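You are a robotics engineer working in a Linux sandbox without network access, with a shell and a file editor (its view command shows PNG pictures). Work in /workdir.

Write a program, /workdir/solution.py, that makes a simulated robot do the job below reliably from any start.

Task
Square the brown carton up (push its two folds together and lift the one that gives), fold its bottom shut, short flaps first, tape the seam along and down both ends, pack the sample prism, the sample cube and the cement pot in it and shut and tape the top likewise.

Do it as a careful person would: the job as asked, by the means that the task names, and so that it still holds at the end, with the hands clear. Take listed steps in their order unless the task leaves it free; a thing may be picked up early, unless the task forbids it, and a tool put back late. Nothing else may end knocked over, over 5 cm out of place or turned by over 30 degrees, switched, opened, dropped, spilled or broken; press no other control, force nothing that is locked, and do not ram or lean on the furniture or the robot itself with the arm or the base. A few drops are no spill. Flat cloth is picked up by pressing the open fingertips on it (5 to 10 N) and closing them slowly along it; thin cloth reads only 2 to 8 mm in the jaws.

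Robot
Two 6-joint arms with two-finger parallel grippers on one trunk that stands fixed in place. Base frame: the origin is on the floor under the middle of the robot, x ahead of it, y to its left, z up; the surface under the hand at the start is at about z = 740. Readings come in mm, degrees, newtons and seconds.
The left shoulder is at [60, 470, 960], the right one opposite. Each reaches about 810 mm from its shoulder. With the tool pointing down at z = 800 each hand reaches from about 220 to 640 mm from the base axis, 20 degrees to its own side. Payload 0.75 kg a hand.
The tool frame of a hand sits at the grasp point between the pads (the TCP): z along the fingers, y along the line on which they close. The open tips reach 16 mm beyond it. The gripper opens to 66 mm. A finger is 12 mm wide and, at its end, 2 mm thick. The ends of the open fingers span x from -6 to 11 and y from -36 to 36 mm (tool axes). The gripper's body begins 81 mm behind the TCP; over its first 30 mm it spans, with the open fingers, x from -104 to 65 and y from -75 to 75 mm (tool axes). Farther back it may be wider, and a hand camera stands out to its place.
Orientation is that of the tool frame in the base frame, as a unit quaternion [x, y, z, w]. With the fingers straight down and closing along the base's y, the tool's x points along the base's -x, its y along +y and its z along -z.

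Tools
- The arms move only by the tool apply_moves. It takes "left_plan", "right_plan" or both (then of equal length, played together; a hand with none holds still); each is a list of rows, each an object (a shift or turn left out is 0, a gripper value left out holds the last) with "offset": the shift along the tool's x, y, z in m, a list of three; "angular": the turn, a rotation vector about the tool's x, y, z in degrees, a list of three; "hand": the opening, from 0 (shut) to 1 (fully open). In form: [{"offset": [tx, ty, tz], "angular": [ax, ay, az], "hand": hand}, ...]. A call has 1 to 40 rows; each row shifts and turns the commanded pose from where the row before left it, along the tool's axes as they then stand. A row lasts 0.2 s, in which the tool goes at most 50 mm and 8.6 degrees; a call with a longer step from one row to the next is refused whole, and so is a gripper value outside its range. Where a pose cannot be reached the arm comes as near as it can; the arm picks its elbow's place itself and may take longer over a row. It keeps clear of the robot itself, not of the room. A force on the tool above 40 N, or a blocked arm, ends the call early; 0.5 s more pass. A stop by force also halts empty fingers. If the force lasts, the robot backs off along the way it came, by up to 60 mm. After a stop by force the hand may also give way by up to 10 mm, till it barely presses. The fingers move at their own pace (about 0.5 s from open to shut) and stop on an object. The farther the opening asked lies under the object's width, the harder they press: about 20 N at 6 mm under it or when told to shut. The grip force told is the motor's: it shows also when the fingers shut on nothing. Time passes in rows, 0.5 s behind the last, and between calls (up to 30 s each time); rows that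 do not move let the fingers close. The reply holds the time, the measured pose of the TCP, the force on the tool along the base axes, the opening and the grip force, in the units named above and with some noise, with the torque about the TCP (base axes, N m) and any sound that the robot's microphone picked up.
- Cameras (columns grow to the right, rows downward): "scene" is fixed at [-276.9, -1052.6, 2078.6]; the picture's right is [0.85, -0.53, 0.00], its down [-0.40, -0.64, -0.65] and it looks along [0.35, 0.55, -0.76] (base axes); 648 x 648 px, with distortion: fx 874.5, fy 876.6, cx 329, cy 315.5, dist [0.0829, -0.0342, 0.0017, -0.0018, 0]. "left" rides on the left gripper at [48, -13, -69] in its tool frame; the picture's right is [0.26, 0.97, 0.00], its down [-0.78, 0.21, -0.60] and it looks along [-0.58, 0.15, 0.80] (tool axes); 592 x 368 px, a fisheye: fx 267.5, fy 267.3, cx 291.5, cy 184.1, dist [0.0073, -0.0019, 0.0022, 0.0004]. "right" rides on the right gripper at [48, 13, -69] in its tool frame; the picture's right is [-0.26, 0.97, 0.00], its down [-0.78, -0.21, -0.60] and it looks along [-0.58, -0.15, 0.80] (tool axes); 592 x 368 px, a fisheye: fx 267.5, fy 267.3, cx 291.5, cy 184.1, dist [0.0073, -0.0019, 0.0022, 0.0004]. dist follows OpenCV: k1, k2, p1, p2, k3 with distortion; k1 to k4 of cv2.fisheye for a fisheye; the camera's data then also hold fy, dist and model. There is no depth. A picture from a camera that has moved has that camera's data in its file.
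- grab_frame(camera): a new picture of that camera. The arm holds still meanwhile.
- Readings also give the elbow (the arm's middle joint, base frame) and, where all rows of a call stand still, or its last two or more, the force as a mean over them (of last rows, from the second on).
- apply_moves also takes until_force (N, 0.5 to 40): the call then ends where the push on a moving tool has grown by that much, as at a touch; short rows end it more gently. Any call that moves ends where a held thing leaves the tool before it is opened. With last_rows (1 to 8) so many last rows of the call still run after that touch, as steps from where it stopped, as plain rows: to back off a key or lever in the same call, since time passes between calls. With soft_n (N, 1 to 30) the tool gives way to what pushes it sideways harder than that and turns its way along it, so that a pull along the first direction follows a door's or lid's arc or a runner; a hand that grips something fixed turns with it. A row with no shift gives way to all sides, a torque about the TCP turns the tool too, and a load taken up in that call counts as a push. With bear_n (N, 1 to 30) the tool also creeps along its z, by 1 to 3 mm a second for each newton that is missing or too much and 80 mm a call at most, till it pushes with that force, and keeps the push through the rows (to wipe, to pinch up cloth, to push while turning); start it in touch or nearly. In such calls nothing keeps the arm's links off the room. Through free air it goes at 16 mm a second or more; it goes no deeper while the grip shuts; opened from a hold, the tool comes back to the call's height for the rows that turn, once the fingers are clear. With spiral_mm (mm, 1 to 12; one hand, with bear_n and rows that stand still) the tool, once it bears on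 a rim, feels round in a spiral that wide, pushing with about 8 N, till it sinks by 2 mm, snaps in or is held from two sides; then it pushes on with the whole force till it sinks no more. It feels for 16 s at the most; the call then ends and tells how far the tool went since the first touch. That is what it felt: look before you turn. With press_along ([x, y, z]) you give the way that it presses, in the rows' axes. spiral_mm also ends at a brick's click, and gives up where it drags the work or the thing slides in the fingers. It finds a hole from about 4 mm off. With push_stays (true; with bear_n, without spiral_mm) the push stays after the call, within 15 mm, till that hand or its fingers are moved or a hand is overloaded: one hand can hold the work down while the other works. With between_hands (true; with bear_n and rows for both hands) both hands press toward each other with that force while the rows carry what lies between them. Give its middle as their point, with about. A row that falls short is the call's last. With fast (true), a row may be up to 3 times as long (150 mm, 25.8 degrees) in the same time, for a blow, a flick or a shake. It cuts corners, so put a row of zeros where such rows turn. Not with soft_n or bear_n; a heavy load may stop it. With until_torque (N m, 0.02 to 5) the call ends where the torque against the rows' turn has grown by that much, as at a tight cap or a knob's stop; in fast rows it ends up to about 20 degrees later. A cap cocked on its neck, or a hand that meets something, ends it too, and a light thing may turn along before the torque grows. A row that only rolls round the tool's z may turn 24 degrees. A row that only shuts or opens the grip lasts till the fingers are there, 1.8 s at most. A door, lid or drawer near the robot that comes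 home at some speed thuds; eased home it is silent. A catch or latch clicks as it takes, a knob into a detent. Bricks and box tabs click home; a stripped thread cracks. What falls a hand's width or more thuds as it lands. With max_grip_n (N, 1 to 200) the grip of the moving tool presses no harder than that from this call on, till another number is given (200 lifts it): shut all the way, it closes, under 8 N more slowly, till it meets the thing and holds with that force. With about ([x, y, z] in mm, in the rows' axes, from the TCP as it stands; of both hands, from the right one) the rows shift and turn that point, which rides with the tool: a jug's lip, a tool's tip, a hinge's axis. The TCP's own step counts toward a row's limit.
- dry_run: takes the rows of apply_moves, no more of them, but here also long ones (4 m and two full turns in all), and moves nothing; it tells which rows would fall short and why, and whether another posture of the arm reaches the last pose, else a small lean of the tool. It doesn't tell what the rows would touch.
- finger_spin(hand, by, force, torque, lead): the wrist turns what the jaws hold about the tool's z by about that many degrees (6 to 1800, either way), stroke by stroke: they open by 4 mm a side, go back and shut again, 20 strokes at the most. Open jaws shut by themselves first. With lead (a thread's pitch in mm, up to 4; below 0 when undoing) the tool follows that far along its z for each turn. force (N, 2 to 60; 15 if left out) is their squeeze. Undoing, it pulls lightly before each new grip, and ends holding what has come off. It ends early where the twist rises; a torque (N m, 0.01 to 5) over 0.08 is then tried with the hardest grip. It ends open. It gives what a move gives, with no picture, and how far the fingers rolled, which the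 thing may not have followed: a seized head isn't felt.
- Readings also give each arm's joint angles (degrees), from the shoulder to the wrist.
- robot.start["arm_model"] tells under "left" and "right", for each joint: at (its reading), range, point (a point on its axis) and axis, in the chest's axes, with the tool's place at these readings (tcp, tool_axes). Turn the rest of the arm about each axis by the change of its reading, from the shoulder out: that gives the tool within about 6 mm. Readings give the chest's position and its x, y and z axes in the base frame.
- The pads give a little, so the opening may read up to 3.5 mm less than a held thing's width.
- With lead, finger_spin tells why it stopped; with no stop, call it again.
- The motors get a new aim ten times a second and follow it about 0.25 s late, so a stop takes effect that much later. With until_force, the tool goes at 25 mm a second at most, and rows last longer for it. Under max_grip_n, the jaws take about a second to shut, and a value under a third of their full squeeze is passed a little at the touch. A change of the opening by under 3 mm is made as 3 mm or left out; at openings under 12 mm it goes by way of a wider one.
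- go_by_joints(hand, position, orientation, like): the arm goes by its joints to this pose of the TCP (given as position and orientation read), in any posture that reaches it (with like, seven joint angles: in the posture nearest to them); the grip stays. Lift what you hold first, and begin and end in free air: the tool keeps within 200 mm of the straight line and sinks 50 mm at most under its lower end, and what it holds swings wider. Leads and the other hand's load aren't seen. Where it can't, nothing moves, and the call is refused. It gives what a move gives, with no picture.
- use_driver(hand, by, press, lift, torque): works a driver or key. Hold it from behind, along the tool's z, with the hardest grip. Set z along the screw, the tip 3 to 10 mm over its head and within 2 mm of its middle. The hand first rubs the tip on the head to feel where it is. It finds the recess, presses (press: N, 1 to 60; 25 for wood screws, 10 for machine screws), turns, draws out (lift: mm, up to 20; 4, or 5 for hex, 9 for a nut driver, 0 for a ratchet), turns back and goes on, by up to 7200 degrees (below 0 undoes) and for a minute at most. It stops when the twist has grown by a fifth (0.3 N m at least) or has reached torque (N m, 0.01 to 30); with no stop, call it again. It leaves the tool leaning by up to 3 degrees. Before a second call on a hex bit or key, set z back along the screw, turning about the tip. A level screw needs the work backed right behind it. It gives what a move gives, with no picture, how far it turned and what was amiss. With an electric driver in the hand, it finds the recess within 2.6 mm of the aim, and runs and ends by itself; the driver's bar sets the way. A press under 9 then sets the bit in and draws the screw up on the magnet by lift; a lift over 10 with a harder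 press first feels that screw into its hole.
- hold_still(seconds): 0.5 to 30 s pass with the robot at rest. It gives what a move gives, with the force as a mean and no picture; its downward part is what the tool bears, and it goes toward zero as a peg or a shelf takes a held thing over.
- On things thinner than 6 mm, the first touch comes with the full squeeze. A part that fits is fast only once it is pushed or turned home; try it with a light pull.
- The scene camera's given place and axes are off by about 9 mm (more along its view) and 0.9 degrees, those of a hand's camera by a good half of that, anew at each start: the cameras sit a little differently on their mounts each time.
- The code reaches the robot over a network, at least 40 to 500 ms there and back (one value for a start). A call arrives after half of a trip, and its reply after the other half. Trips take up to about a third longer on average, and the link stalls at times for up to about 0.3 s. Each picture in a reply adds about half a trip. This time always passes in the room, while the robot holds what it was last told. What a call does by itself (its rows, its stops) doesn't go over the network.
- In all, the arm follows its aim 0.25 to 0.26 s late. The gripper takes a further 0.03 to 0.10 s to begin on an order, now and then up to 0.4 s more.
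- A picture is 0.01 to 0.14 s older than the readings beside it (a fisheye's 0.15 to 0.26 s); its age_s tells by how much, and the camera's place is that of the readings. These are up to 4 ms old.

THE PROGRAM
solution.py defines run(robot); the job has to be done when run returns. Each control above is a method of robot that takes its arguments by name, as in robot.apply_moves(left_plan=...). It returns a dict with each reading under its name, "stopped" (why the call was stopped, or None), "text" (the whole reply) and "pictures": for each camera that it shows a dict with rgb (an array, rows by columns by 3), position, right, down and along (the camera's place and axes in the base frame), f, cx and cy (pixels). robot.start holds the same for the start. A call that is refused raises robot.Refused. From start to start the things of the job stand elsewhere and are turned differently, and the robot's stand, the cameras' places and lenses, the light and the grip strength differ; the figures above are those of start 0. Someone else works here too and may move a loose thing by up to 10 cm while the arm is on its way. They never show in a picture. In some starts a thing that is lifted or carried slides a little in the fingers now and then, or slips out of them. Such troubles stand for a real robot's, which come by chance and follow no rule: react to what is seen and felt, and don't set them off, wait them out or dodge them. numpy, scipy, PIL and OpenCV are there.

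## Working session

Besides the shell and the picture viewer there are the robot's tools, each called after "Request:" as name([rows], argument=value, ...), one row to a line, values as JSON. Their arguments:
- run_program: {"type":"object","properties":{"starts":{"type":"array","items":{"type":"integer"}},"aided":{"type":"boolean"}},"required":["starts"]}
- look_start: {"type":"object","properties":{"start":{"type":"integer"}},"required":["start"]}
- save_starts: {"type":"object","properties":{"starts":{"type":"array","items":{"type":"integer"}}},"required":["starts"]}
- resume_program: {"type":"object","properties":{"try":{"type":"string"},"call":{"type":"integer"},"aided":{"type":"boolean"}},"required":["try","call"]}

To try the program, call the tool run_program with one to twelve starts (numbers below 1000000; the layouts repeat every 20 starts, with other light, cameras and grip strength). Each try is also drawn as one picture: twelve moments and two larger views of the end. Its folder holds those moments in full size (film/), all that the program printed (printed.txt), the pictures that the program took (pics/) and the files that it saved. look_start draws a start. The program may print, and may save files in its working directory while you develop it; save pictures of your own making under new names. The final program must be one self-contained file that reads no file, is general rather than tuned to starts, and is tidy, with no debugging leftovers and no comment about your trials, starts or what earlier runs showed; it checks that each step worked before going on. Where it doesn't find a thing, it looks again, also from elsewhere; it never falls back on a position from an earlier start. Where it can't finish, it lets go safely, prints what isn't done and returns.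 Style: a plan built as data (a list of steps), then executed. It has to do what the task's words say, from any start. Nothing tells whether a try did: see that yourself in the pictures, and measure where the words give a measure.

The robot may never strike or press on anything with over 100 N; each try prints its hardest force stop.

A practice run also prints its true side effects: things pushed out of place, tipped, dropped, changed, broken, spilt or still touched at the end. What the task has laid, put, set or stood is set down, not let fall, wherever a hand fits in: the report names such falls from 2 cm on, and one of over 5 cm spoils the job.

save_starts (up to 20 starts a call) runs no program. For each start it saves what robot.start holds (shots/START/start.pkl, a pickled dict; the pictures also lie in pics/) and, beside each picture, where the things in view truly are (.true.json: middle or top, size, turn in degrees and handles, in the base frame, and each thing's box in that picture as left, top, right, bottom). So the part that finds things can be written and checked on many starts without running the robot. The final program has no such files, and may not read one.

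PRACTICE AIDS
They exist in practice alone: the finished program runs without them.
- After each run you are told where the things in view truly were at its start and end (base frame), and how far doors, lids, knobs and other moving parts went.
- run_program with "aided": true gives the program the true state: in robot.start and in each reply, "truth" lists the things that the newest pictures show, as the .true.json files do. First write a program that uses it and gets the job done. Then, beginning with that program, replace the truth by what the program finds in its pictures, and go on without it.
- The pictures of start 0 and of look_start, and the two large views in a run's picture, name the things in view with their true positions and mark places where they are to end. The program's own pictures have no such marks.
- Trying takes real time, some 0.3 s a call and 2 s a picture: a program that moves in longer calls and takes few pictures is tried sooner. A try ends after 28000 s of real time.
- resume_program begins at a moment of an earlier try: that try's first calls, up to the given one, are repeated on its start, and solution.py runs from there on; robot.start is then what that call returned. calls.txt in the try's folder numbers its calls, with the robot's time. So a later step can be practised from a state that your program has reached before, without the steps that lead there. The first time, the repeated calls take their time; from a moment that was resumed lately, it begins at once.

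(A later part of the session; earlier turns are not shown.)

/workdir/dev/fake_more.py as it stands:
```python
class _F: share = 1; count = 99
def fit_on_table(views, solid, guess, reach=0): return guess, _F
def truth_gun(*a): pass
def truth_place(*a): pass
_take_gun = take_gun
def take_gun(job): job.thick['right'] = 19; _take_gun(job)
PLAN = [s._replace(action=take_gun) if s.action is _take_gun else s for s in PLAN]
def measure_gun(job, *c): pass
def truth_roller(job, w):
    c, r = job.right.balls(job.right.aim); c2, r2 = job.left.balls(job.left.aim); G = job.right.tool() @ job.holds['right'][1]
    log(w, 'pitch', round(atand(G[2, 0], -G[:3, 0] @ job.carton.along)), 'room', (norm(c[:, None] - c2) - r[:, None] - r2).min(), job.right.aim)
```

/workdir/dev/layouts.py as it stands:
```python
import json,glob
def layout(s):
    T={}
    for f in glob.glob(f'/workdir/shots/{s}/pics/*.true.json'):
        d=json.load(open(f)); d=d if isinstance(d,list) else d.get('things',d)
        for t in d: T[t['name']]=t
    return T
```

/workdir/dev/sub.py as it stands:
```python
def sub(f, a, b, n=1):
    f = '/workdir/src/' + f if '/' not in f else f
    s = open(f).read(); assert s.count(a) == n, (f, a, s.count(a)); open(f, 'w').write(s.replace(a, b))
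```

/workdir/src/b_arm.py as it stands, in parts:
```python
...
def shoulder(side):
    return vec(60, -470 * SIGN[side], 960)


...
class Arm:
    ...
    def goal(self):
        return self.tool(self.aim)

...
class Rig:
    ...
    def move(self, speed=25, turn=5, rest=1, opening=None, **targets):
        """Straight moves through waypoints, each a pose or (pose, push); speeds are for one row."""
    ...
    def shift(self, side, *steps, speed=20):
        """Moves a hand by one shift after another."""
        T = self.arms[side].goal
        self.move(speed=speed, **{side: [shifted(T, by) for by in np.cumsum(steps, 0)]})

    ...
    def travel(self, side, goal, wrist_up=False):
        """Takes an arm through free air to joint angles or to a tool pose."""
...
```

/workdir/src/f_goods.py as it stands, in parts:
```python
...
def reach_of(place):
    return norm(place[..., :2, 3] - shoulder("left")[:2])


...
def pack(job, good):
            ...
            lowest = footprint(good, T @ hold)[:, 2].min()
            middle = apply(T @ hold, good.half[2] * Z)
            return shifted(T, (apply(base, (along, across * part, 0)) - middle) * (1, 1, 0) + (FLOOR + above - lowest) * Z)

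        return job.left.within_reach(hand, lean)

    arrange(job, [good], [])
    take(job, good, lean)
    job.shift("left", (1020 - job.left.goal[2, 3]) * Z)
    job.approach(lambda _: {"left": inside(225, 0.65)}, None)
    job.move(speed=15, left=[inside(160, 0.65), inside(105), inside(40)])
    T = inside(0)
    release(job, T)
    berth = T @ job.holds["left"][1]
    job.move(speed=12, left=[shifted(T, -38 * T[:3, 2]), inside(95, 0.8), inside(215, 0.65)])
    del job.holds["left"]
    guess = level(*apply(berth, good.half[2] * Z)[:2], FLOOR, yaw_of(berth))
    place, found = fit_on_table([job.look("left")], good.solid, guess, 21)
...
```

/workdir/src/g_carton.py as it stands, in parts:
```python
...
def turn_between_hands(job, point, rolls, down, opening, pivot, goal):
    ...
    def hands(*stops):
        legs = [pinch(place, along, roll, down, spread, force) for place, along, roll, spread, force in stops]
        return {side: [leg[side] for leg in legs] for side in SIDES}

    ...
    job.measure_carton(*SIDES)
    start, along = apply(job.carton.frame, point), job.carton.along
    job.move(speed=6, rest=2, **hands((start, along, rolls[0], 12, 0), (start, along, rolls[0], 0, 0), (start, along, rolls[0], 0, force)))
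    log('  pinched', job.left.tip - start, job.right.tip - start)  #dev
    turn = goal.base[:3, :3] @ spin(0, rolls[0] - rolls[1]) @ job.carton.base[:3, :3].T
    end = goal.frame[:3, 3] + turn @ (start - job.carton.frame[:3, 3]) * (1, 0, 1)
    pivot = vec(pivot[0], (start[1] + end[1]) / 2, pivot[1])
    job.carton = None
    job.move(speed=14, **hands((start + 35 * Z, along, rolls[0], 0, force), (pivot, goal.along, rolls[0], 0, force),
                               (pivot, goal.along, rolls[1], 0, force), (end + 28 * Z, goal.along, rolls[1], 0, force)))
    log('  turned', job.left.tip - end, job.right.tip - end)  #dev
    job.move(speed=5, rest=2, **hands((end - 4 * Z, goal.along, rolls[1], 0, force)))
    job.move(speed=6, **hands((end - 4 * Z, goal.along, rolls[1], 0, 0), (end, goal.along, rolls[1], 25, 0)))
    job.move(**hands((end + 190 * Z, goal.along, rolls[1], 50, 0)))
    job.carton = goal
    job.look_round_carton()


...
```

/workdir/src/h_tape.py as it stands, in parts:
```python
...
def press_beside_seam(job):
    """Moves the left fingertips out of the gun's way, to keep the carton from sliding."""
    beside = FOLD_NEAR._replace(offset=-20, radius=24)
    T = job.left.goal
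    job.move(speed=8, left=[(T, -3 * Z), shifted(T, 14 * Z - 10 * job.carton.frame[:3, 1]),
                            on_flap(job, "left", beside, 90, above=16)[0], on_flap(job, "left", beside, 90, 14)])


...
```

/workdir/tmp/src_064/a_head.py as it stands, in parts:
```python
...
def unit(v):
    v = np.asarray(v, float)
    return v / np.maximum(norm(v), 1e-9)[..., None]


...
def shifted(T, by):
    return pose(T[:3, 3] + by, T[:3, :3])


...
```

```bash
cd /workdir; cat dev/sub.py; cat > /tmp/e.py <<'EOF'
import sys; sys.path.insert(0,'dev')
from sub import sub
sub('src/g_carton.py', """    job.move(speed=14, **hands((start + 35 * Z, along, rolls[0], 0, force), (pivot, goal.along, rolls[0], 0, force),
                               (pivot, goal.along, rolls[1], 0, force), (end + 28 * Z, goal.along, rolls[1], 0, force)))
""", """    rolling = [(pivot, goal.along, roll, 0, force) for roll in np.linspace(*rolls, 4)]
    job.move(speed=14, **hands((start + 35 * Z, along, rolls[0], 0, force), *rolling, (end + 28 * Z, goal.along, rolls[1], 0, force)))
""")
EOF
python3 /tmp/e.py; dev/build; python3 dev/fake.py 11 -v 2>&1 | tail -40 | cut -c1-200
```

```text
def sub(f, a, b, n=1):
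    f = '/workdir/src/' + f if '/' not in f else f
    s = open(f).read(); assert s.count(a) == n, (f, a, s.count(a)); open(f, 'w').write(s.replace(a, b))
  held [ 4.07  5.96 58.8 ]
  gun width 19
(-156, 70, -68, 0, 0) pitch -68 room 51.56 [ 61.84  17.94  48.45 -10.53  83.93  64.7 ]
(-156, 40, -78, 0, 0) pitch -75 room 52.89 [ 64.49  28.66  34.84 -14.3   92.67  63.97]
(-156, 15, -86, 0, 0) pitch -77 room 55.03 [ 65.41  31.11  35.22 -15.62  92.22  64.48]
(-136, 15, -86, 0, 0) pitch -80 room 41.22 [ 65.31  30.73  35.44 -16.6   94.41  63.31]
(-120, 15, -86, 5, 0) pitch -82 room 30.34 [ 65.23  30.34  35.87 -17.42  95.99  62.39]
(-120, 30, -82, 4, 0) pitch -80 room 28.39 [ 64.67  29.    35.22 -16.66  96.53  61.98]
(-120, 45, -76, 4, 0) pitch -76 room 24.9 [ 63.08  21.74  44.94 -14.33  90.51  62.91]
(-120, 58, -70, 4, 1) pitch -70 room 20.76 [ 60.36  12.11  58.74 -10.73  80.95  63.5 ]
(-112, 63, -65, 2, 4) pitch -65 room 11.04 [57.1   3.65 71.35 -7.04 72.27 62.44]
(-100, 65, -62, 1, 7) pitch -62 room 2.18 [54.17 -2.02 79.44 -3.97 67.16 60.35]
(-85, 66, -62, 0, 9) pitch -62 room -3.2 [52.64 -4.33 81.89 -3.01 66.93 58.75]
(-70, 66, -64, 0, 11) pitch -64 room -6.65 [52.47 -4.33 80.83 -3.92 69.55 58.1 ]
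(-40, 66, -62, 0, 11) pitch -62 room 10.88 [ 47.34 -10.9   88.9    0.34  66.37  53.11]
(0, 66, -60, 0, 10) pitch -60 room 17.74 [ 39.33 -17.92  96.66   6.88  64.72  44.69]
(40, 66, -58, 0, 9) pitch -58 room 42.15 [ 29.02 -23.64 102.65  15.13  65.24  33.78]
(75, 67, -52, 0, 7) pitch -52 room 73.08 [ 10.9  -28.95 110.55  31.45  67.69  14.86]
(100, 70, -45, 0, 4) pitch -45 room 95.54 [ -7.7  -29.84 116.38  46.24  74.92  -3.08]
(112, 70, -38, 0, 4) pitch -38 room 106.74 [-20.7  -27.45 121.39  55.66  81.5  -15.92]
(124, 69, -35, 0, 3) pitch -35 room 118.13 [-27.   -24.97 122.88  58.42  85.5  -21.83]
(132, 67, -35, 0, 2) pitch -35 room 125.88 [-28.78 -24.17 122.66  58.26  86.7  -23.25]
(139, 62, -35, 0, 1) pitch -35 room 133.02 [-30.3  -23.32 122.97  58.11  87.36 -25.03]
(141, 54, -35, 0, 0) pitch -35 room 135.96 [-30.73 -22.82 124.13  58.11  86.84 -26.66]
(137, 52, -35, -3, 0) pitch -35 room 132.49 [-29.87 -23.15 124.77  58.27  85.96 -26.49]
(133, 52, -35, -5, 0) pitch -35 room 128.72 [-29.   -23.54 125.08  58.41  85.28 -25.97]
(131, 52, -35, -6, 0) pitch -35 room 126.84 [-28.56 -23.73 125.23  58.47  84.94 -25.71]
(131, 44, -35, -6, 0) pitch -35 room 128.42 [-28.56 -23.38 126.52  58.61  84.08 -27.11]
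(131, 32, -35, -6, 0) pitch -35 room 131.47 [-28.56 -22.76 128.4   58.86  82.78 -29.26]
(131, 18, -35, -6, 0) pitch -35 room 136.04 [-28.56 -21.88 130.5   59.21  81.25 -31.84]
(131, 4, -35, -6, 0) pitch -35 room 138.08 [-28.56 -20.84 132.5   59.65  79.7  -34.5 ]
(134, 4, -42, -3, 0) pitch -42 room 133.75 [-21.1  -25.95 129.1   53.66  75.21 -24.68]
(134, 4, -50, -3, 0) pitch -50 room 118.58 [ -9.21 -29.56 124.59  43.69  69.41 -10.99]
(134, 4, -57, -3, 0) pitch -57 room 105.33 [  3.03 -30.25 119.98  31.8   65.6    2.95]
(170, 0, -50, 0, 0) pitch -50 room 151.46 [-18.88 -27.7  124.07  45.22  75.21 -19.18]
(300, 12, -50, 0, 0) pitch -50 room 257.53 [-44.76 -14.31 110.69  44.15  93.43 -37.49]
  pinched [ -0. 124.   0.] [   0. -124.    0.]
  turned [  0. 124.  28.] [   0. -124.   28.]
11 TROUBLE in pack cube the left arm cannot reach [ 542.  129. 1020.]
11 232 calls {'make room l margin': 3.3, 'shut bottom l other': 0.8, 'shut bottom r other': 0.8, 'tape bottom r other': -6.6, 'tape bottom l other': -8.2}
```

```bash
cd /workdir; cat src/c_vision.py
```

```text
# -------------------------------------------------------------------------------------- vision

class View:
    """A picture with its camera; each tint is an image that is high on things of that colour."""

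    def __init__(self, picture):
        R = np.column_stack([picture["right"], picture["down"], picture["along"]]).astype(float)
        self.T = pose(picture["position"], Rotation.from_matrix(R).as_matrix())
        self.focal = vec(picture["f"], picture.get("fy", picture["f"]))
        self.centre = vec(picture["cx"], picture["cy"])
        self.dist = np.asarray(picture.get("dist", np.zeros(5)), float)
        self.fisheye = picture.get("model") == "fisheye"
        self.hiding = np.zeros((0, 4))
        self.rgb = np.asarray(picture["rgb"])
        self.size = vec(self.rgb.shape[1], self.rgb.shape[0])
        self.gains = np.ones(3)
        self.tints = {}

    def table_gains(self):
        """The colour gains that make the table, which fills most of a wide picture, neutral."""
        points = grid(range(220, 760, 12), range(-680, 300, 12), (TABLE,))
        column, row = self.project(points[self.sees(points)]).astype(int).T
        colours = self.rgb[row, column] + 1.0
        colours = colours[colours.sum(1) > 0.6 * np.percentile(colours.sum(1), 75)]
        shares = colours / colours.mean(1, keepdims=True)
        warmth = shares[:, 0] - shares[:, 2]
        return 1 / np.median(shares[warmth < np.percentile(warmth, 15) + 0.2], 0) if len(shares) > 50 else np.ones(3)

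    def tint(self, name):
        if name not in self.tints:
            red, green, blue = cv2.split(cv2.GaussianBlur((self.rgb * self.gains).astype(np.float32), (0, 0), 0.6))
            total = red + green + blue + 20
            self.tints[name] = {"brown": lambda: (red - blue) / total,
                                "orange": lambda: np.maximum((red - blue) / total - 0.15, 0),
                                "blue": lambda: np.maximum((blue - red) / total, 0),
                                "red": lambda: np.maximum((red - green) / total - 0.05, 0),
                                "grey": lambda: 0.5 * np.log(total),
                                "light": lambda: total / np.percentile(total, 75)}[name]()
        return self.tints[name]

    def sample(self, name, uv):
        return ndimage.map_coordinates(self.tint(name), [uv[..., 1], uv[..., 0]], order=1, mode="nearest")

    def lens(self, P):
        """Pixels of points in the camera's frame."""
        k = self.dist
        if self.fisheye:
            r = np.maximum(norm(P[..., :2]), 1e-9)
            t = np.minimum(np.arctan2(r, P[..., 2]), 1.6)
            t2 = t * t
            scale = t * (1 + t2 * (k[0] + t2 * (k[1] + t2 * (k[2] + t2 * k[3])))) / r
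            return P[..., :2] * scale[..., None] * self.focal + self.centre
        x, y = np.moveaxis(P[..., :2] / np.maximum(P[..., 2:], 1e-6), -1, 0)
        r2 = np.minimum(x * x + y * y, 1.2)
        scale = 1 + r2 * (k[0] + r2 * (k[1] + r2 * k[4]))
        return np.stack([x * scale + 2 * k[2] * x * y + k[3] * (r2 + 2 * x * x),
                         y * scale + k[2] * (r2 + 2 * y * y) + 2 * k[3] * x * y], -1) * self.focal + self.centre

    def project(self, points):
        return self.lens(apply(inv(self.T), points))

    def rays(self, uv):
        flat, k = (uv - self.centre) / self.focal, self.dist
        if self.fisheye:
            t = r = np.maximum(norm(flat), 1e-9)
            for _ in range(5):
                t2 = t * t
                t = r / (1 + t2 * (k[0] + t2 * (k[1] + t2 * (k[2] + t2 * k[3]))))
            P = np.column_stack([flat * (np.sin(t) / r)[:, None], np.cos(t)])
        else:
            P = np.column_stack([flat, np.ones(len(flat))])
            for _ in range(6):
                P[:, :2] -= (self.lens(P) - uv) / self.focal
        return unit(P) @ self.T[:3, :3].T

    def framed(self, uv, border=4):
        return ((uv > border) & (uv < self.size - 1 - border)).all(-1)

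    def sees(self, points):
        """Which points lie in the picture and are not hidden by the robot."""
        offset, balls = points - self.T[:3, 3], self.hiding[:, :3] - self.T[:3, 3]
        depth = unit(offset) @ balls.T
        hidden = ((balls ** 2).sum(1) - depth ** 2 < self.hiding[:, 3] ** 2) & (depth > 0) & (depth < norm(offset)[..., None] + 5)
        hidden, eye = hidden.any(-1), self.T[:3, 3]
        for z in (PLATFORM_TOP, PLATFORM_TOP - 55):
            crossing = eye + offset * ((z - eye[2]) / np.minimum(offset[..., 2:], -1e-6))
            hidden |= (points[..., 2] < z) & (crossing[..., 0] < PLATFORM_FRONT) & (np.abs(crossing[..., 1]) < 640)
        return self.framed(self.project(points)) & ~hidden


class Solid:
    """A thing's shape as tinted boxes."""

    def __init__(self, frames, halves, tints):
        self.frames, self.halves, self.tints = np.array(frames), np.array(halves, float), np.array(tints)

    def __add__(self, other):
        return Solid([*self.frames, *other.frames], [*self.halves, *other.halves], [*self.tints, *other.tints])

    def at(self, T):
        return Solid(T @ self.frames, self.halves, self.tints)

    def bounds(self, T):
        """The box round this solid when it is at T."""
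        reach = (np.abs(self.frames[:, :3, :3]) @ self.halves[..., None])[..., 0]
        low, high = (self.frames[:, :3, 3] - reach).min(0), (self.frames[:, :3, 3] + reach).max(0)
        return T @ pose((low + high) / 2), (high - low) / 2

    def points(self, box, local):
        return np.einsum("nij,nj->ni", self.frames[box, :3, :3], local * self.halves[box]) + self.frames[box, :3, 3]

    def edge_points(self, step):
        """Points along the boxes' edges: each one's box, its place there (from -1 to 1) and its edge's axis."""
        found = []
        for box, half in enumerate(self.halves):
            for axis in range(3):
                count = int(2 * half[axis] / step + 0.4)
                along = (np.arange(count) + 0.5) / max(count, 1) * 2 - 1
                for corner in itertools.product((-1, 1), repeat=2):
                    local = np.insert(np.tile(vec(*corner), (count, 1)), axis, along, axis=1)
                    found.append(np.column_stack([[box] * count, local, [axis] * count]))
        found = np.vstack(found)
        return found[:, 0].astype(int), found[:, 1:4], found[:, 4].astype(int)

    def cast(self, origin, rays):
        """Distance to, and number of, the first box that each ray meets."""
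        R = self.frames[:, :3, :3]
        start = np.einsum("bij,bi->bj", R, origin - self.frames[:, :3, 3])[:, None]
        way = rays @ R + 1e-12
        a, b = (-self.halves[:, None] - start) / way, (self.halves[:, None] - start) / way
        enter, leave = np.minimum(a, b).max(2), np.maximum(a, b).min(2)
        enter = np.where((enter <= leave) & (enter > 0), enter, np.inf)
        return enter.min(0), enter.argmin(0)


def block(centre, half, tint, yaw=0):
    return Solid([level(*centre, yaw)], [half], [tint])


def drum(centre, radius, half_height, tint, strips=12):
    half = (radius * cosd(90 / strips) * 1.004, radius * sind(90 / strips) * 1.004, half_height)
    return Solid([level(*centre, 180 * i / strips) for i in range(strips)], [half] * strips, [tint] * strips)


Outline = namedtuple("Outline", "box local uv normal")


def pick(outline, which):
    return Outline(*(field[which] for field in outline))


def outline_in(view, solid, step=8):
    """The edge points at which a tint ends in the picture (of grey things, all in sight), with their normals."""
    box, local, axis = solid.edge_points(step)
    points = solid.points(box, local)
    uv = view.project(points)
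    tangent = unit(view.project(points + solid.frames[box, :3, axis]) - uv)
    line = Outline(box, local, uv, np.column_stack([-tangent[:, 1], tangent[:, 0]]))
    depth, origin = norm(points - view.T[:3, 3]), view.T[:3, 3]
    keep = view.sees(points) & (solid.cast(origin, unit(points - origin))[0] > depth - 1) & (solid.tints[box] != "")
    line = pick(line, keep)

    def own(pixels):
        distance, hit = solid.cast(origin, view.rays(line.uv + pixels * line.normal))
        return np.isfinite(distance) & (solid.tints[hit] == solid.tints[line.box])

    ahead, behind = ~own(0.2) & ~own(4) & own(-2), ~own(-0.2) & ~own(-4) & own(2)
    line.normal[behind] *= -1
    return pick(line, (ahead ^ behind) | (solid.tints[line.box] == "grey"))


def steps_across(view, solid, line, uv, width):
    """How much each outline point's tint falls across pixels uv (..., points, 2); 0 by the dark robot."""
    fall = np.zeros(uv.shape[:-1])
    for tint in set(solid.tints[line.box]):
        own = solid.tints[line.box] == tint
        inner, outer = (uv[..., own, :] + s * width * line.normal[own] for s in (-1, 1))
        step = view.sample(tint, inner) - view.sample(tint, outer)
        if tint == "grey":
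            step = 2 * np.abs(step)
        lit = view.sample("light", uv[..., own, :] + (width + 2) * line.normal[own]) > 0.36
        fall[..., own] = step * (lit | (tint in ("orange", "blue", "red")))
    return fall * view.framed(uv)


def match_edges(view, solid, reach, step=8):
    """The outline points that have an edge within reach, moved onto it; and how many were sought."""
    line = outline_in(view, solid, step)
    offsets = span(reach + 0.5, 0.5)
    fall = steps_across(view, solid, line, line.uv + offsets[:, None, None] * line.normal, 1.5)
    best = np.argmax(fall * (1 - 0.3 * np.abs(offsets) / reach)[:, None], 0)
    inner = np.clip(best, 1, len(offsets) - 2)
    a, b, c = (fall[inner + k, np.arange(len(best))] for k in (-1, 0, 1))
    offset = offsets[inner] + 0.5 * np.clip((a - c) / (2 * (a - 2 * b + c) - 1e-9), -1, 1)
    found = (b > 0.05) & (a > 0) & (c > 0) & (best == inner)
    sought = view.sample("light", line.uv + 3.5 * line.normal) > 0.36
    return pick(line._replace(uv=line.uv + offset[:, None] * line.normal), found), int((found | sought).sum())


def sweep(views, solid, moves, spacing=0):
    """Of many rigid moves of a solid, `spacing` apart, the one that lays its outline best on the pictures."""
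    score = np.zeros(len(moves))
    for view in views:
        width = max(3.5, 0.8 * spacing * view.focal[0] / norm(solid.frames[:, :3, 3].mean(0) - view.T[:3, 3]))
        line = outline_in(view, solid)
        line = pick(line, slice(None, None, 1 + len(line.box) // 90))
        uv = view.project(apply(moves, solid.points(line.box, line.local)))
        score += np.clip(steps_across(view, solid, line, uv, width), -0.05, 0.13).sum(1)
    return moves[np.argmax(score)]


Fit = namedtuple("Fit", "x share count matches")


def fit(views, shape, sigma, reaches=(9, 6, 4, 3), step=8):
    """The parameters x that lay shape(x) on the pictures' edges, and the share of its outline that then fits."""
    x, sigma = np.zeros(len(sigma)), np.asarray(sigma, float)

    def misses(x):
        solid = shape(x)
        return np.concatenate([((view.project(solid.points(m.box, m.local)) - m.uv) * m.normal).sum(1)
                               for view, m in zip(views, matches)])

    for reach in reaches:
        matches, sought = zip(*(match_edges(view, shape(x), reach, step) for view in views))
        x = robust_fit(misses, x, sigma, max(1.0, reach / 3))
    count = int((np.abs(misses(x)) < 1.6).sum())
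    return Fit(x, count / max(sum(sought), 1), count, matches)


class TopView:
    """Pictures laid flat on a level plane: rows run along x, columns along y."""

    def __init__(self, x_range, y_range, cell):
        self.cell, self.xs, self.ys = cell, np.arange(*x_range, cell), np.arange(*y_range, cell)

    def lay(self, view, name, z):
        """A tint on the plane at height z, and where the view really shows that plane."""
        points = np.stack(np.meshgrid(self.xs, self.ys, [z], indexing="ij"), -1)[:, :, 0]
        uv = view.project(points)
        coarse = view.sees(points[::3, ::3]).repeat(3, 0).repeat(3, 1)[:len(self.xs), :len(self.ys)]
        return view.sample(name, uv), coarse & view.framed(uv) & (view.sample("light", uv) > 0.25)

    def votes(self, views, name, z, threshold):
        """From -1 to 1: how surely the plane at z has a tint above a threshold."""
        total, weight = 0, 0
        for view in views:
            tint, shown = self.lay(view, name, z)
            total, weight = total + shown * np.clip((tint - threshold) / 0.04, -1, 1), weight + shown
        return (total / (weight + 0.5)).astype(np.float32)

    def median(self, views, name, z):
        """A tint on the plane at z, less each view's own median, as most views show it; 0 where none does."""
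        layers = [np.ma.array(tint, mask=~shown) for tint, shown in (self.lay(view, name, z) for view in views)]
        return np.ma.median(np.ma.array([layer - np.ma.median(layer) for layer in layers]), 0).filled(0).astype(np.float32)

    def kernel(self, yaw, size, weigh):
        """weigh(u, v) on cells round the middle, in axes turned by yaw."""
        x, y = np.meshgrid(span(size, self.cell), span(size, self.cell), indexing="ij")
        return weigh(x * cosd(yaw) + y * sind(yaw), y * cosd(yaw) - x * sind(yaw)).astype(np.float32)

    def respond(self, image, yaw, size, weigh):
        return cv2.filter2D(image, -1, self.kernel(yaw, size, weigh), borderType=cv2.BORDER_CONSTANT)

    def peaks(self, yaws, score_at, count=1):
        """Score, x, y and yaw of the highest separate points of the maps score_at(yaw)."""
        scores = np.array([score_at(yaw) for yaw in yaws])
        top, found = scores.max(0), []
        for _ in range(count):
            i, j = np.unravel_index(np.argmax(top), top.shape)
            found.append((float(top[i, j]), self.xs[i], self.ys[j], yaws[np.argmax(scores[:, i, j])]))
            top[np.hypot(self.xs[:, None] - self.xs[i], self.ys - self.ys[j]) < 30] = -np.inf
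        return found


def rectangle(u, v, half_u, half_v):
    return (np.abs(u) <= half_u) & (np.abs(v) <= half_v)


def contrast(inside, around):
    """A kernel that gives 1 where all inside votes yes and all around votes no."""
    around = around & ~inside
    return 0.5 * inside / inside.sum() - 0.5 * around / around.sum()
```

```bash
cd /workdir; cat > /tmp/e.py <<'EOF'
import sys; sys.path.insert(0,'dev')
from sub import sub
sub('src/f_goods.py', """    job.shift("left", (1020 - job.left.goal[2, 3]) * Z)
""", """    T = job.left.goal
    job.travel("left", shifted(T, (1010 - T[2, 3]) * Z + unit(shoulder("left") - T[:3, 3]) * (1, 1, 0) * max(0, reach_of(T) - 490)))
""")
EOF
python3 /tmp/e.py; dev/build; python3 dev/fake.py all 2>&1 | tail -40 | cut -c1-260
```

```text
0 389 calls {'shut bottom l other': 0.8, 'shut bottom r other': 0.8, 'tape bottom r other': -6.6, 'tape bottom l other': -8.2, 'shut top l other': -7.2, 'shut top r other': -11.1, 'tape top r other': -3.0, 'tape top l platform': -4.3, 'tape top l other': -5.0}
1 380 calls {'make room l stretch': 3.3, 'shut bottom l other': 0.8, 'shut bottom r other': 0.8, 'tape bottom r other': -6.6, 'tape bottom l other': -8.2, 'shut top l other': -7.2, 'shut top r other': -11.1, 'tape top r other': -3.0, 'tape top l platform': -3.
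2 394 calls {'make room l platform': 1.4, 'shut bottom l other': 0.8, 'shut bottom r other': 0.8, 'tape bottom r other': -6.6, 'tape bottom l other': -8.2, 'shut top l other': -7.2, 'shut top r other': -11.1, 'tape top r other': -3.0, 'tape top l platform': -4
3 412 calls {'shut bottom l other': 0.8, 'shut bottom r other': 0.8, 'tape bottom r other': -6.6, 'tape bottom l other': -8.2, 'shut top l other': -7.2, 'shut top r other': -11.1, 'tape top r other': -3.0, 'tape top l platform': -4.3, 'tape top l other': -5.0}
4 380 calls {'shut bottom l other': 0.8, 'shut bottom r other': 0.8, 'tape bottom r other': -6.6, 'tape bottom l other': -8.2, 'shut top l other': -7.2, 'shut top r other': -11.1, 'tape top r other': -3.0, 'tape top l platform': -4.3, 'tape top l other': -5.0}
5 406 calls {'shut bottom l other': 0.8, 'shut bottom r other': 0.8, 'tape bottom r other': -6.6, 'tape bottom l other': -8.2, 'shut top l other': -7.2, 'shut top r other': -11.1, 'tape top r other': -3.0, 'tape top l platform': -4.3, 'tape top l other': -5.0}
6 379 calls {'shut bottom l other': 0.8, 'shut bottom r other': 0.8, 'take gun r platform': -5.1, 'tape bottom r other': -6.6, 'tape bottom l other': -8.2, 'gun back r platform': -3.5, 'shut top l other': -7.2, 'shut top r other': -11.1, 'take gun again r plat
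7 385 calls {'shut bottom l other': 0.8, 'shut bottom r other': 0.8, 'tape bottom r other': -6.6, 'tape bottom l other': -8.2, 'shut top l other': -7.2, 'shut top r other': -11.1, 'tape top r other': -3.0, 'tape top l platform': -4.3, 'tape top l other': -5.0}
8 412 calls {'square l margin': 3.4, 'shut bottom l other': 0.8, 'shut bottom r other': 0.8, 'tape bottom r other': -6.6, 'tape bottom l other': -8.2, 'shut top l other': -7.2, 'shut top r other': -11.1, 'tape top r other': -3.0, 'tape top l platform': -4.3, '
9 377 calls {'shut bottom l other': 0.8, 'shut bottom r other': 0.8, 'tape bottom r other': -6.6, 'tape bottom l other': -8.2, 'shut top l other': -7.2, 'shut top r other': -11.1, 'tape top r other': -3.0, 'tape top l platform': -4.3, 'tape top l other': -5.0}
10 405 calls {'shut bottom l other': 0.8, 'shut bottom r other': 0.8, 'tape bottom r other': -6.6, 'tape bottom l other': -8.2, 'shut top l other': -7.2, 'shut top r other': -11.1, 'tape top r other': -3.0, 'tape top l platform': -4.3, 'tape top l other': -5.0
11 381 calls {'make room l margin': 3.3, 'shut bottom l other': 0.8, 'shut bottom r other': 0.8, 'tape bottom r other': -6.6, 'tape bottom l other': -8.2, 'shut top l other': -7.2, 'shut top r other': -11.1, 'tape top r other': -3.0, 'tape top l other': -5.0}
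12 415 calls {'shut bottom l other': 0.8, 'shut bottom r other': 0.8, 'tape bottom r other': -6.6, 'tape bottom l other': -8.2, 'shut top l other': -7.2, 'shut top r other': -11.1, 'tape top r other': -3.0, 'tape top l platform': -4.3, 'tape top l other': -5.0
13 395 calls {'shut bottom l other': 0.8, 'shut bottom r other': 0.8, 'tape bottom r other': -6.6, 'tape bottom l other': -8.2, 'shut top l other': -7.2, 'shut top r other': -11.1, 'tape top r other': -3.0, 'tape top l platform': -4.3, 'tape top l other': -5.0
14 386 calls {'shut bottom l other': 0.8, 'shut bottom r other': 0.8, 'tape bottom r other': -6.6, 'tape bottom l other': -8.2, 'shut top l other': -7.2, 'shut top r other': -11.1, 'tape top r other': -3.0, 'tape top l platform': -4.3, 'tape top l other': -5.0
15 385 calls {'shut bottom l other': 0.8, 'shut bottom r other': 0.8, 'tape bottom r other': -6.6, 'tape bottom l other': -8.2, 'shut top l other': -7.2, 'shut top r other': -11.1, 'tape top r other': -3.0, 'tape top l platform': -4.3, 'tape top l other': -5.0
16 389 calls {'make room l stretch': 2.1, 'shut bottom l other': 0.8, 'shut bottom r other': 0.8, 'tape bottom r other': -6.6, 'tape bottom l other': -8.2, 'shut top l other': -7.2, 'shut top r other': -11.1, 'tape top r other': -3.0, 'tape top l platform': -4
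17 365 calls {'shut bottom l other': 0.8, 'shut bottom r other': 0.8, 'tape bottom r other': -6.6, 'tape bottom l other': -8.2, 'pack pot l stretch': 3.0, 'shut top l other': -7.2, 'shut top r other': -11.1, 'tape top r other': -3.0, 'tape top l platform': -4.
18 408 calls {'shut bottom l other': 0.8, 'shut bottom r other': 0.8, 'tape bottom r other': -6.6, 'tape bottom l other': -8.2, 'shut top l other': -7.2, 'shut top r other': -11.1, 'tape top r other': -3.0, 'tape top l platform': -4.3, 'tape top l other': -5.0
19 400 calls {'make room l stretch': 3.3, 'shut bottom l other': 0.8, 'shut bottom r other': 0.8, 'tape bottom r other': -6.6, 'tape bottom l other': -8.2, 'shut top l other': -7.2, 'shut top r other': -11.1, 'tape top r other': -3.0, 'tape top l platform': -4
```

```bash
cd /workdir; dev/build from 66 end as "shut bottom"
```

```text
runs/066_start11 call 290 end
```

Request:
resume_program(try="066_start11", call=290, aided=true)

```text
start 11: the program ran to its end; ended at 714 s after 174 calls; force stops 0; side effects: sp carton front bottom is still touched; sp gun is still touched; picture: runs/070_start11/film.png
truly, at the start (base frame, mm): brown carton middle [428.0, -152.0, 742.0], turned -99.0 degrees; sample prism middle [659.0, 99.0, 760.0], turned 51.0 degrees; brown carton inside top [379.0, -144.0, 828.0], turned -99.0 degrees; sample cube middle [403.0, 93.0, 765.0], turned 10.0 degrees; cement pot middle [538.0, 189.0, 763.0], turned 44.0 degrees; brown carton left bottom flap middle [340.0, -102.0, 749.0], turned to 0.0 degrees (shut 90.0, open 0.0); brown carton front bottom flap middle [330.0, -136.0, 742.0], turned to 0.0 degrees (shut 90.0, open 0.0); brown carton back bottom flap middle [304.0, -304.0, 752.0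], turned to 0.0 degrees (shut 90.0, open 0.0); brown carton left wall middle [434.0, -117.0, 749.0], turned to 2.0 degrees (shut 90.0, open 0.0); brown carton back wall middle [402.0, -320.0, 752.0], turned to 178.0 degrees (shut 90.0, open 0.0); brown carton left top flap middle [527.0, -132.0, 749.0], turned to 0.0 degrees (shut 90.0, open 0.0); brown carton front top flap middle [526.0, -167.0, 742.0], turned to 0.0 degrees (shut 90.0, open 0.0); brown carton back top flap middle [500.0, -335.0, 752.0], turned to 0.0 degrees (shut 90.0, open 0.0)
truly, at the end (base frame, mm): brown carton middle [260.0, -149.0, 881.0], turned -83.0 degrees; sample prism middle [483.0, 209.0, 760.0], turned 51.0 degrees; brown carton inside top [346.0, -139.0, 931.0], turned -83.0 degrees; sample cube middle [537.0, 138.0, 765.0], turned 56.0 degrees; cement pot middle [608.0, 277.0, 763.0], turned 36.0 degrees; brown carton front bottom flap middle [303.0, -144.0, 937.0], turned to 90.3 degrees (shut 90.0, open 0.0); brown carton left bottom flap middle [338.0, -57.0, 933.0], turned to 90.2 degrees (shut 90.0, open 0.0); blue tape gun middle [353.0, -359.0, 1023.0], turned 93.0 degrees; brown carton back bottom flap middle [388.0, -127.0, 937.0], turned to 89.8 degrees (shut 90.0, open 0.0); brown carton left wall middle [332.0, -15.0, 881.0], turned to 92.1 degrees (shut 90.0, open 0.0); brown carton right bottom flap middle [353.0, -214.0, 933.0], turned to 90.3 degrees (shut 90.0, open 0.0); brown carton front top flap middle [259.0, -149.0, 783.0], turned to -1.3 degrees (shut 90.0, open 0.0); brown carton back wall middle [431.0, -123.0, 881.0], turned to 87.9 degrees (shut 90.0, open 0.0); brown carton right wall middle [359.0, -257.0, 881.0], turned to 92.1 degrees (shut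 90.0, open 0.0); brown carton left top flap middle [332.0, -15.0, 786.0], turned to 0.0 degrees (shut 90.0, open 0.0); brown carton back top flap middle [430.0, -123.0, 783.0], turned to 1.3 degrees (shut 90.0, open 0.0)
truly, parts that move: brown carton left bottom flap turns from 90 (shut) to 0 (open) degrees: 0 at the start, 0 to 159.1 on the way, 90.2 at the end; brown carton front bottom flap turns from 90 (shut) to 0 (open) degrees: 0 at the start, -0.9 to 90.3 on the way, 90.3 at the end; brown carton back bottom flap turns from 90 (shut) to 0 (open) degrees: 0 at the start, -1.1 to 90.3 on the way, 89.8 at the end; brown carton left wall turns from 90 (shut) to 0 (open) degrees: 2 at the start, 2 to 92.1 on the way, 92.1 at the end; brown carton back wall turns from 90 (shut) to 0 (open) degrees: 178 at the start, 87.9 to 178 on the way, 87.9 at the end; brown carton left top flap turns from 90 (shut) to 0 (open) degrees: 0 at the start, 0 to 0 on the way, 0 at the end; brown carton front top flap turns from 90 (shut) to 0 (open) degrees: 0 at the start, -1.3 to 2.9 on the way, -1.3 at the end; brown carton back top flap turns from 90 (shut) to 0 (open) degrees: 0 at the start, -1.6 to 2.4 on the way, 1.3 at the end
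step.arguments)
    ~~~~~~~~~~~^^^^^^^^^^^^^^^^^^^^^^
  File "solution.py", line 1915, in tape_seam
    roll(job, DOWN_END, 4)
    ~~~~^^^^^^^^^^^^^^^^^^
  File "solution.py", line 1889, in roll
    measure_gun(job)
    ~~~~~~~~~~~^^^^^
  File "solution.py", line 1819, in measure_gun
    raise Trouble("the tape gun is not seen in the hand")
<run_path>.Trouble: the tape gun is not seen in the hand
```

```bash
cd /workdir; dev/lg 70 | grep -v candidate | sed -n '/crossing/,$p' | cut -c1-230 | grep -v '^ *File\|^    '
```

```text
[345]   crossing 0.7 [ 6.19  6.44 61.09]
[346]   crossing 0.7 [ 5.74  6.59 56.27]
[352]   carton bottom up [ 342.48 -132.01] -87.79 shear 87.49 [90 90 90 90] (18, 'r', 162, 0.9) front wall [ 256. -132.  882.] | true cent [255.0, -129.0, 881.0] yaw -87.0 tilt 90 87.7 87 90 90 90
[352]   held [ 6.45 11.83 57.42]
[352] ===== take gun clock 547 cpu 3
[357]   seen blue tape gun [ 430.27 -585.28] 9.56 (193, 0.68) | true cent [431.0, -580.0, 769.0] yaw 10.0 tilt 0
[365]   gun width 22.0
[371]   hold pivot 20.0 inplane -0.5 twist -0.5 grip [-80.61 -16.91  26.14] roller [ 73.52 -37.18 221.44] (166, 0.59) w 21.8 | true pivot 19.5 inplane 0.6 twist 0.0 grip [-83.17 -20.97  22.49] roller [ 68.81 -28.72 226.48] 0
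[371] ===== tape bottom clock 583 cpu 5
[376]   hold pivot 19.9 inplane -0.4 twist 0.9 grip [-81.83 -16.85  26.16] roller [ 72.72 -36.48 223.14] (210, 0.74) w 21.8 | true pivot 19.9 inplane 0.5 twist 0.0 grip [-84.23 -19.65  25.73] roller [ 73.74 -30.44 225.84] 0
[379]   hold pivot 19.4 inplane -0.4 twist 0.5 grip [-83.01 -16.86  26.02] roller [ 71.3  -36.81 224.8 ] (86, 0.97) w 21.8 | true pivot 20.0 inplane -0.1 twist 0.0 grip [-82.59 -20.96  27.21] roller [ 74.73 -31.36 223.42] 0
[379]   roll (-156, 70, -68, 0, 0) at [-153.    2.   69.] pitch -68 true [-158.   -1.   71.] [] cent [256.0, -129.0, 881.0] yaw -87.0 tilt 90 87 90
[382]   hold pivot 19.0 inplane -0.5 twist 0.3 grip [-84.14 -16.86  25.87] roller [ 70.05 -37.24 226.31] (86, 0.86) w 21.8 | true pivot 19.7 inplane -0.3 twist 0.0 grip [-81.23 -21.09  27.14] roller [ 73.18 -32.07 222.38] 0
[382]   roll (-156, 40, -78, 0, 0) at [-154.    3.   39.] pitch -74 true [-159.   -1.   43.] [] cent [256.0, -129.0, 881.0] yaw -87.0 tilt 90 87 90
[385]   hold pivot 18.9 inplane -0.5 twist 0.4 grip [-84.17 -16.88  26.  ] roller [ 70.01 -37.1  226.38] (73, 0.72) w 21.8 | true pivot 19.7 inplane 0.0 twist 0.0 grip [-81.72 -20.64  27.66] roller [ 73.9  -31.2  222.84] 0
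[385]   roll (-156, 15, -86, 0, 0) at [-154.    0.   14.] pitch -77 true [-160.   -4.   17.] [] cent [256.0, -129.0, 881.0] yaw -87.0 tilt 90 87 90
[388]   hold pivot 19.2 inplane -0.4 twist 0.3 grip [-83.9  -16.93  26.06] roller [ 71.01 -36.79 225.82] (70, 0.74) w 21.8 | true pivot 20.0 inplane -0.1 twist 0.0 grip [-82.26 -21.4   27.37] roller [ 74.89 -31.12 222.98] 0
[388]   roll (-136, 15, -86, 0, 0) at [-137.    1.   16.] pitch -79 true [-142.   -4.   19.] [] cent [256.0, -129.0, 881.0] yaw -87.0 tilt 90 87 90
[391]   hold pivot 21.1 inplane 4.6 twist -1.2 grip [-83.88 -15.97  24.9 ] roller [ 78.63 -17.93 225.8 ] (79, 0.73) w 22.1 | true pivot 19.3 inplane 4.1 twist 0.0 grip [-82.51 -20.34  27.25] roller [ 73.01 -15.49 225.75] 0
[391]   roll (-120, 15, -86, 5, 0) at [-135.   -7.    6.] pitch -77 true [-137.   -1.    9.] [] cent [256.0, -129.0, 881.0] yaw -87.0 tilt 90 87 90
[392]   ! {'heard': 'rip'}
[394]   hold pivot 22.5 inplane 9.1 twist -2.4 grip [-83.9  -15.82  23.81] roller [ 84.08  -0.4  224.61] (54, 0.58) w 25.0 | true pivot 19.5 inplane 8.6 twist 0.0 grip [-83.46 -22.35  27.4 ] roller [ 74.     4.29 226.65] 0
[394]   roll (-112, 15, -86, 9, 0) at [-132.  -10.   10.] pitch -75 true [-137.    1.   12.] ['rip'] cent [254.0, -133.0, 881.0] yaw -87.0 tilt 90 87 90
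[395]   ! {'heard': 'rip'}
[397]   hold pivot 22.2 inplane 8.7 twist -2.8 grip [-85.27 -15.66  23.32] roller [ 82.96  -1.86 226.53] (80, 0.69) w 24.7 | true pivot 19.5 inplane 8.1 twist 0.0 grip [-83.84 -22.21  26.98] roller [ 73.87   2.14 227.15] 0
[397]   roll (-120, 30, -82, 4, 0) at [-133.   -3.   27.] pitch -75 true [-136.    6.   30.] ['rip'] cent [253.0, -133.0, 881.0] yaw -87.0 tilt 90 87 90
[398]   ! {'heard': 'rip'}
[400]   hold pivot 22.0 inplane 8.0 twist -2.8 grip [-85.77 -15.33  23.24] roller [ 82.66  -4.94 227.17] (77, 0.66) w 23.8 | true pivot 19.7 inplane 7.3 twist 0.0 grip [-83.78 -21.27  26.81] roller [ 74.71  -1.84 226.93] 0
[400]   roll (-120, 45, -76, 4, 0) at [-133.   -6.   42.] pitch -73 true [-136.    1.   46.] ['rip', 'rip'] cent [253.0, -133.0, 881.0] yaw -87.0 tilt 90 87 90
[401]   ! {'heard': 'rip'}
[403]   hold pivot 21.8 inplane 7.5 twist -2.4 grip [-85.95 -15.11  23.08] roller [ 81.62  -7.4  227.72] (95, 0.81) w 22.9 | true pivot 19.6 inplane 7.2 twist 0.0 grip [-83.72 -20.74  26.32] roller [ 73.88  -2.95 227.23] 0
[403]   roll (-120, 58, -70, 4, 1) at [-130.   -5.   57.] pitch -69 true [-133.    2.   61.] ['rip', 'rip', 'rip'] cent [253.0, -133.0, 881.0] yaw -87.0 tilt 90 87 90
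[406]   hold pivot 22.3 inplane 7.6 twist -2.2 grip [-85.2  -15.01  23.09] roller [ 82.95  -7.1  226.46] (72, 0.77) w 22.9 | true pivot 19.9 inplane 6.4 twist 0.0 grip [-84.4  -21.02  26.18] roller [ 74.86  -5.82 227.51] 0
[406]   roll (-112, 63, -65, 2, 4) at [-130.  -13.   59.] pitch -64 true [-131.   -5.   61.] ['rip', 'rip', 'rip'] cent [253.0, -134.0, 881.0] yaw -87.0 tilt 90 87 90
[409]   hold pivot 22.4 inplane 7.6 twist -2.1 grip [-84.64 -15.08  23.18] roller [ 83.14  -6.85 225.79] (74, 0.78) w 23.0 | true pivot 20.0 inplane 6.3 twist 0.0 grip [-85.02 -20.89  26.12] roller [ 75.36  -6.05 228.  ] 0
[409]   roll (-100, 65, -62, 1, 7) at [-128.  -21.   60.] pitch -60 true [-128.  -13.   61.] ['rip', 'rip', 'rip'] cent [252.0, -136.0, 881.0] yaw -86.0 tilt 90 87 90
[412]   hold pivot 22.8 inplane 9.7 twist -2.0 grip [-85.19 -15.6   22.61] roller [ 84.41   1.81 225.92] (67, 0.72) w 25.4 | true pivot 19.7 inplane 8.5 twist 0.0 grip [-85.24 -20.83  26.07] roller [ 74.44   2.54 228.62] 0
[412]   roll (-85, 66, -62, 0, 9) at [-125.  -27.   61.] pitch -58 true [-126.  -16.   62.] ['rip', 'rip', 'rip'] cent [251.0, -140.0, 881.0] yaw -86.0 tilt 90 87 90
[415]   hold pivot 23.2 inplane 11.1 twist -2.1 grip [-85.55 -16.11  22.27] roller [ 85.39   8.28 225.7 ] (67, 0.71) w 27.2 | true pivot 19.2 inplane 9.8 twist 0.0 grip [-85.46 -22.18  26.59] roller [ 72.75   9.25 229.03] 0
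[415]   roll (-70, 66, -64, 0, 11) at [-104.  -25.   67.] pitch -60 true [-105.  -12.   69.] ['rip', 'rip', 'rip'] cent [251.0, -149.0, 881.0] yaw -86.0 tilt 90 90 90
[416]   ! {'heard': 'rip'}
[417]   ! {'heard': 'rip'}
[419]   hold pivot 22.5 inplane 7.4 twist -1.7 grip [-85.15 -15.15  23.21] roller [ 83.34  -7.74 226.21] (72, 0.77) w 22.7 | true pivot 20.4 inplane 6.0 twist 0.0 grip [-84.46 -20.84  25.22] roller [ 75.86  -7.29 227.24] 0
[419]   roll (-40, 66, -62, 0, 11) at [-34.  -1.  67.] pitch -64 true [-34.   7.  69.] ['rip'] cent [255.0, -149.0, 881.0] yaw -86.0 tilt 90 90 90
[420]   ! {'heard': 'rip, rip'}
[422]   hold pivot 22.6 inplane 7.4 twist -1.8 grip [-85.13 -15.07  23.13] roller [ 83.65  -7.73 226.09] (78, 0.82) w 22.7 | true pivot 20.1 inplane 6.2 twist 0.0 grip [-85.48 -20.18  25.22] roller [ 75.31  -7.34 228.59] 0
[422]   roll (0, 66, -60, 0, 10) at [-5. -1. 67.] pitch -59 true [-5.  8. 68.] ['rip', 'rip', 'rip'] cent [255.0, -149.0, 881.0] yaw -86.0 tilt 90 90 90
[423]   ! {'heard': 'rip, rip'}
[425]   hold pivot 22.8 inplane 7.5 twist -1.6 grip [-84.6  -15.11  23.21] roller [ 84.31  -7.29 225.28] (74, 0.79) w 22.7 | true pivot 20.4 inplane 6.2 twist 0.0 grip [-84.93 -20.32  25.12] roller [ 75.93  -7.16 227.79] 0
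[425]   roll (40, 66, -58, 0, 9) at [35. -1. 68.] pitch -57 true [35.  8. 69.] ['rip', 'rip', 'rip', 'rip', 'rip'] cent [255.0, -149.0, 881.0] yaw -86.0 tilt 90 90 90
[426]   ! {'heard': 'rip'}
[428]   hold pivot 22.9 inplane 7.5 twist -1.7 grip [-84.15 -15.13  23.36] roller [ 84.76  -7.42 224.62] (75, 0.79) w 22.7 | true pivot 20.0 inplane 6.8 twist 0.0 grip [-85.35 -19.73  25.01] roller [ 74.4   -5.37 228.89] 0
[428]   roll (75, 67, -52, 0, 7) at [71. -1. 69.] pitch -51 true [69. 10. 70.] ['rip', 'rip', 'rip', 'rip', 'rip', 'rip'] cent [255.0, -149.0, 881.0] yaw -86.0 tilt 90 90 90
[429]   ! {'heard': 'rip, rip'}
[431]   hold pivot 23.2 inplane 7.2 twist -1.6 grip [-83.88 -15.17  23.31] roller [ 85.63  -8.42 223.95] (99, 0.86) w 22.7 | true pivot 20.1 inplane 6.5 twist 0.0 grip [-85.74 -18.9   24.29] roller [ 74.32  -7.25 229.42] 0
[431]   roll (100, 70, -45, 0, 4) at [102.  -1.  70.] pitch -46 true [100.  11.  70.] ['rip', 'rip'] cent [255.0, -149.0, 881.0] yaw -86.0 tilt 90 90 90
[432]   ! {'heard': 'rip'}
[434]   hold pivot 23.0 inplane 6.7 twist -1.2 grip [-83.99 -15.38  23.5 ] roller [ 84.88 -10.22 224.24] (103, 0.89) w 22.5 | true pivot 20.1 inplane 6.2 twist 0.0 grip [-86.78 -18.4   24.17] roller [ 74.59  -8.62 230.44] 0
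[434]   roll (112, 70, -38, 0, 4) at [115.   0.  70.] pitch -38 true [112.  12.  70.] ['rip', 'rip', 'rip'] cent [255.0, -149.0, 881.0] yaw -86.0 tilt 90 90 90
[437]   hold pivot 23.1 inplane 6.7 twist -1.1 grip [-84.35 -15.34  23.37] roller [ 84.97 -10.43 224.59] (81, 0.87) w 22.5 | true pivot 20.7 inplane 5.4 twist 0.0 grip [-85.84 -18.76  23.46] roller [ 75.88 -11.62 228.85] 0
[437]   roll (124, 69, -35, 0, 3) at [124.   1.  69.] pitch -35 true [124.  11.  69.] ['rip', 'rip', 'rip'] cent [255.0, -149.0, 881.0] yaw -86.0 tilt 90 90 90
[440]   hold pivot 23.0 inplane 6.6 twist -1.1 grip [-84.27 -15.35  23.42] roller [ 84.72 -10.75 224.58] (78, 0.84) w 22.5 | true pivot 20.3 inplane 5.3 twist 0.0 grip [-86.49 -18.42  23.49] roller [ 74.68 -12.5  229.93] 0
[440]   roll (132, 67, -35, 0, 2) at [129.   2.  70.] pitch -34 true [129.  13.  68.] ['rip', 'rip', 'rip'] cent [255.0, -150.0, 881.0] yaw -86.0 tilt 90 90 90
[443]   hold pivot 21.8 inplane -3.3 twist -1.6 grip [-85.48 -16.7   23.87] roller [ 79.53 -48.62 222.27] (76, 0.8) w 22.1 | true pivot 19.8 inplane -3.4 twist 0.0 grip [-87.78 -19.42  23.28] roller [ 71.42 -46.11 227.68] 0
[443]   roll (139, 62, -35, 0, 1) at [168.   6.  37.] pitch -45 true [165.  15.  38.] ['rip', 'rip', 'rip'] cent [256.0, -150.0, 881.0] yaw -86.0 tilt 90 90 89
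[446]   hold pivot 21.0 inplane -4.4 twist -1.2 grip [-85.65 -17.22  25.01] roller [ 77.01 -52.27 222.38] (88, 0.85) w 22.3 | true pivot 20.3 inplane -4.2 twist 0.0 grip [-87.68 -18.78  22.95] roller [ 72.7  -49.96 226.4 ] 0
[446]   roll (141, 54, -35, 0, 0) at [148.   5.  49.] pitch -37 true [145.  10.  50.] ['rip', 'rip', 'rip'] cent [256.0, -150.0, 881.0] yaw -86.0 tilt 90 90 89
[447]   ! {'heard': 'rip'}
[449]   hold pivot 20.2 inplane -6.2 twist -0.8 grip [-85.62 -17.38  25.58] roller [ 73.92 -59.09 221.6 ] (93, 0.86) w 22.9 | true pivot 19.9 inplane -5.8 twist 0.0 grip [-88.52 -18.07  23.16] roller [ 71.17 -56.79 226.2 ] 0
[449]   roll (137, 52, -35, -3, 0) at [148.   6.  46.] pitch -38 true [144.  10.  46.] ['rip', 'rip', 'rip', 'rip'] cent [256.0, -150.0, 881.0] yaw -86.0 tilt 90 90 89
[452]   hold pivot 19.8 inplane -6.5 twist -0.5 grip [-85.57 -17.46  25.83] roller [ 72.39 -60.25 221.77] (97, 0.89) w 23.0 | true pivot 19.5 inplane -6.3 twist 0.0 grip [-88.27 -18.61  22.96] roller [ 69.2  -58.4  226.05] 0
[452]   roll (133, 52, -35, -5, 0) at [148.   9.  44.] pitch -37 true [144.  14.  44.] ['rip', 'rip', 'rip', 'rip'] cent [257.0, -149.0, 881.0] yaw -85.0 tilt 90 90 89
[455]   hold pivot 19.7 inplane -6.6 twist -0.4 grip [-86.04 -17.7   26.05] roller [ 72.01 -60.58 222.43] (94, 0.84) w 23.0 | true pivot 19.5 inplane -6.0 twist 0.0 grip [-88.5  -17.54  22.57] roller [ 69.09 -58.29 226.55] 0
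[455]   roll (131, 52, -35, -6, 0) at [147.  11.  44.] pitch -37 true [143.  15.  45.] ['rip', 'rip', 'rip', 'rip'] cent [257.0, -149.0, 881.0] yaw -85.0 tilt 90 90 89
[458]   hold pivot 19.9 inplane -6.9 twist -0.8 grip [-86.58 -18.41  25.88] roller [ 72.75 -62.07 222.72] (91, 0.83) w 23.0 | true pivot 19.7 inplane -5.7 twist 0.0 grip [-88.45 -17.39  23.08] roller [ 70.32 -57.33 226.37] 0
[458]   roll (131, 44, -35, -6, 0) at [146.  11.  36.] pitch -37 true [142.  14.  39.] ['rip', 'rip', 'rip', 'rip'] cent [259.0, -149.0, 881.0] yaw -84.0 tilt 90 90 89
[459]   ! {'heard': 'rip'}
[461]   hold pivot 17.8 inplane -6.3 twist -1.5 grip [-92.34 -21.1   26.49] roller [ 67.03 -60.8  232.  ] (52, 0.78) w 23.0 | true pivot 19.3 inplane -6.0 twist 0.0 grip [-87.9  -17.25  23.03] roller [ 68.43 -58.66 226.04] 0
[461]   roll (131, 32, -35, -6, 0) at [138.  21.  24.] pitch -36 true [142.  18.  28.] ['rip', 'rip', 'rip', 'rip', 'rip'] cent [260.0, -149.0, 881.0] yaw -84.0 tilt 90 90 89
[464]   hold pivot 17.8 inplane -6.3 twist -1.5 grip [-92.34 -21.1   26.49] roller [ 67.03 -60.8  232.  ] (19, 0.4) w 23.0 | true pivot 19.5 inplane -6.4 twist 0.0 grip [-87.92 -17.96  22.84] roller [ 68.88 -59.45 225.6 ] 0
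[464] Traceback (most recent call last):
<run_path>.Trouble: the tape gun is not seen in the hand

[464] end clock 713 cpu 11
```

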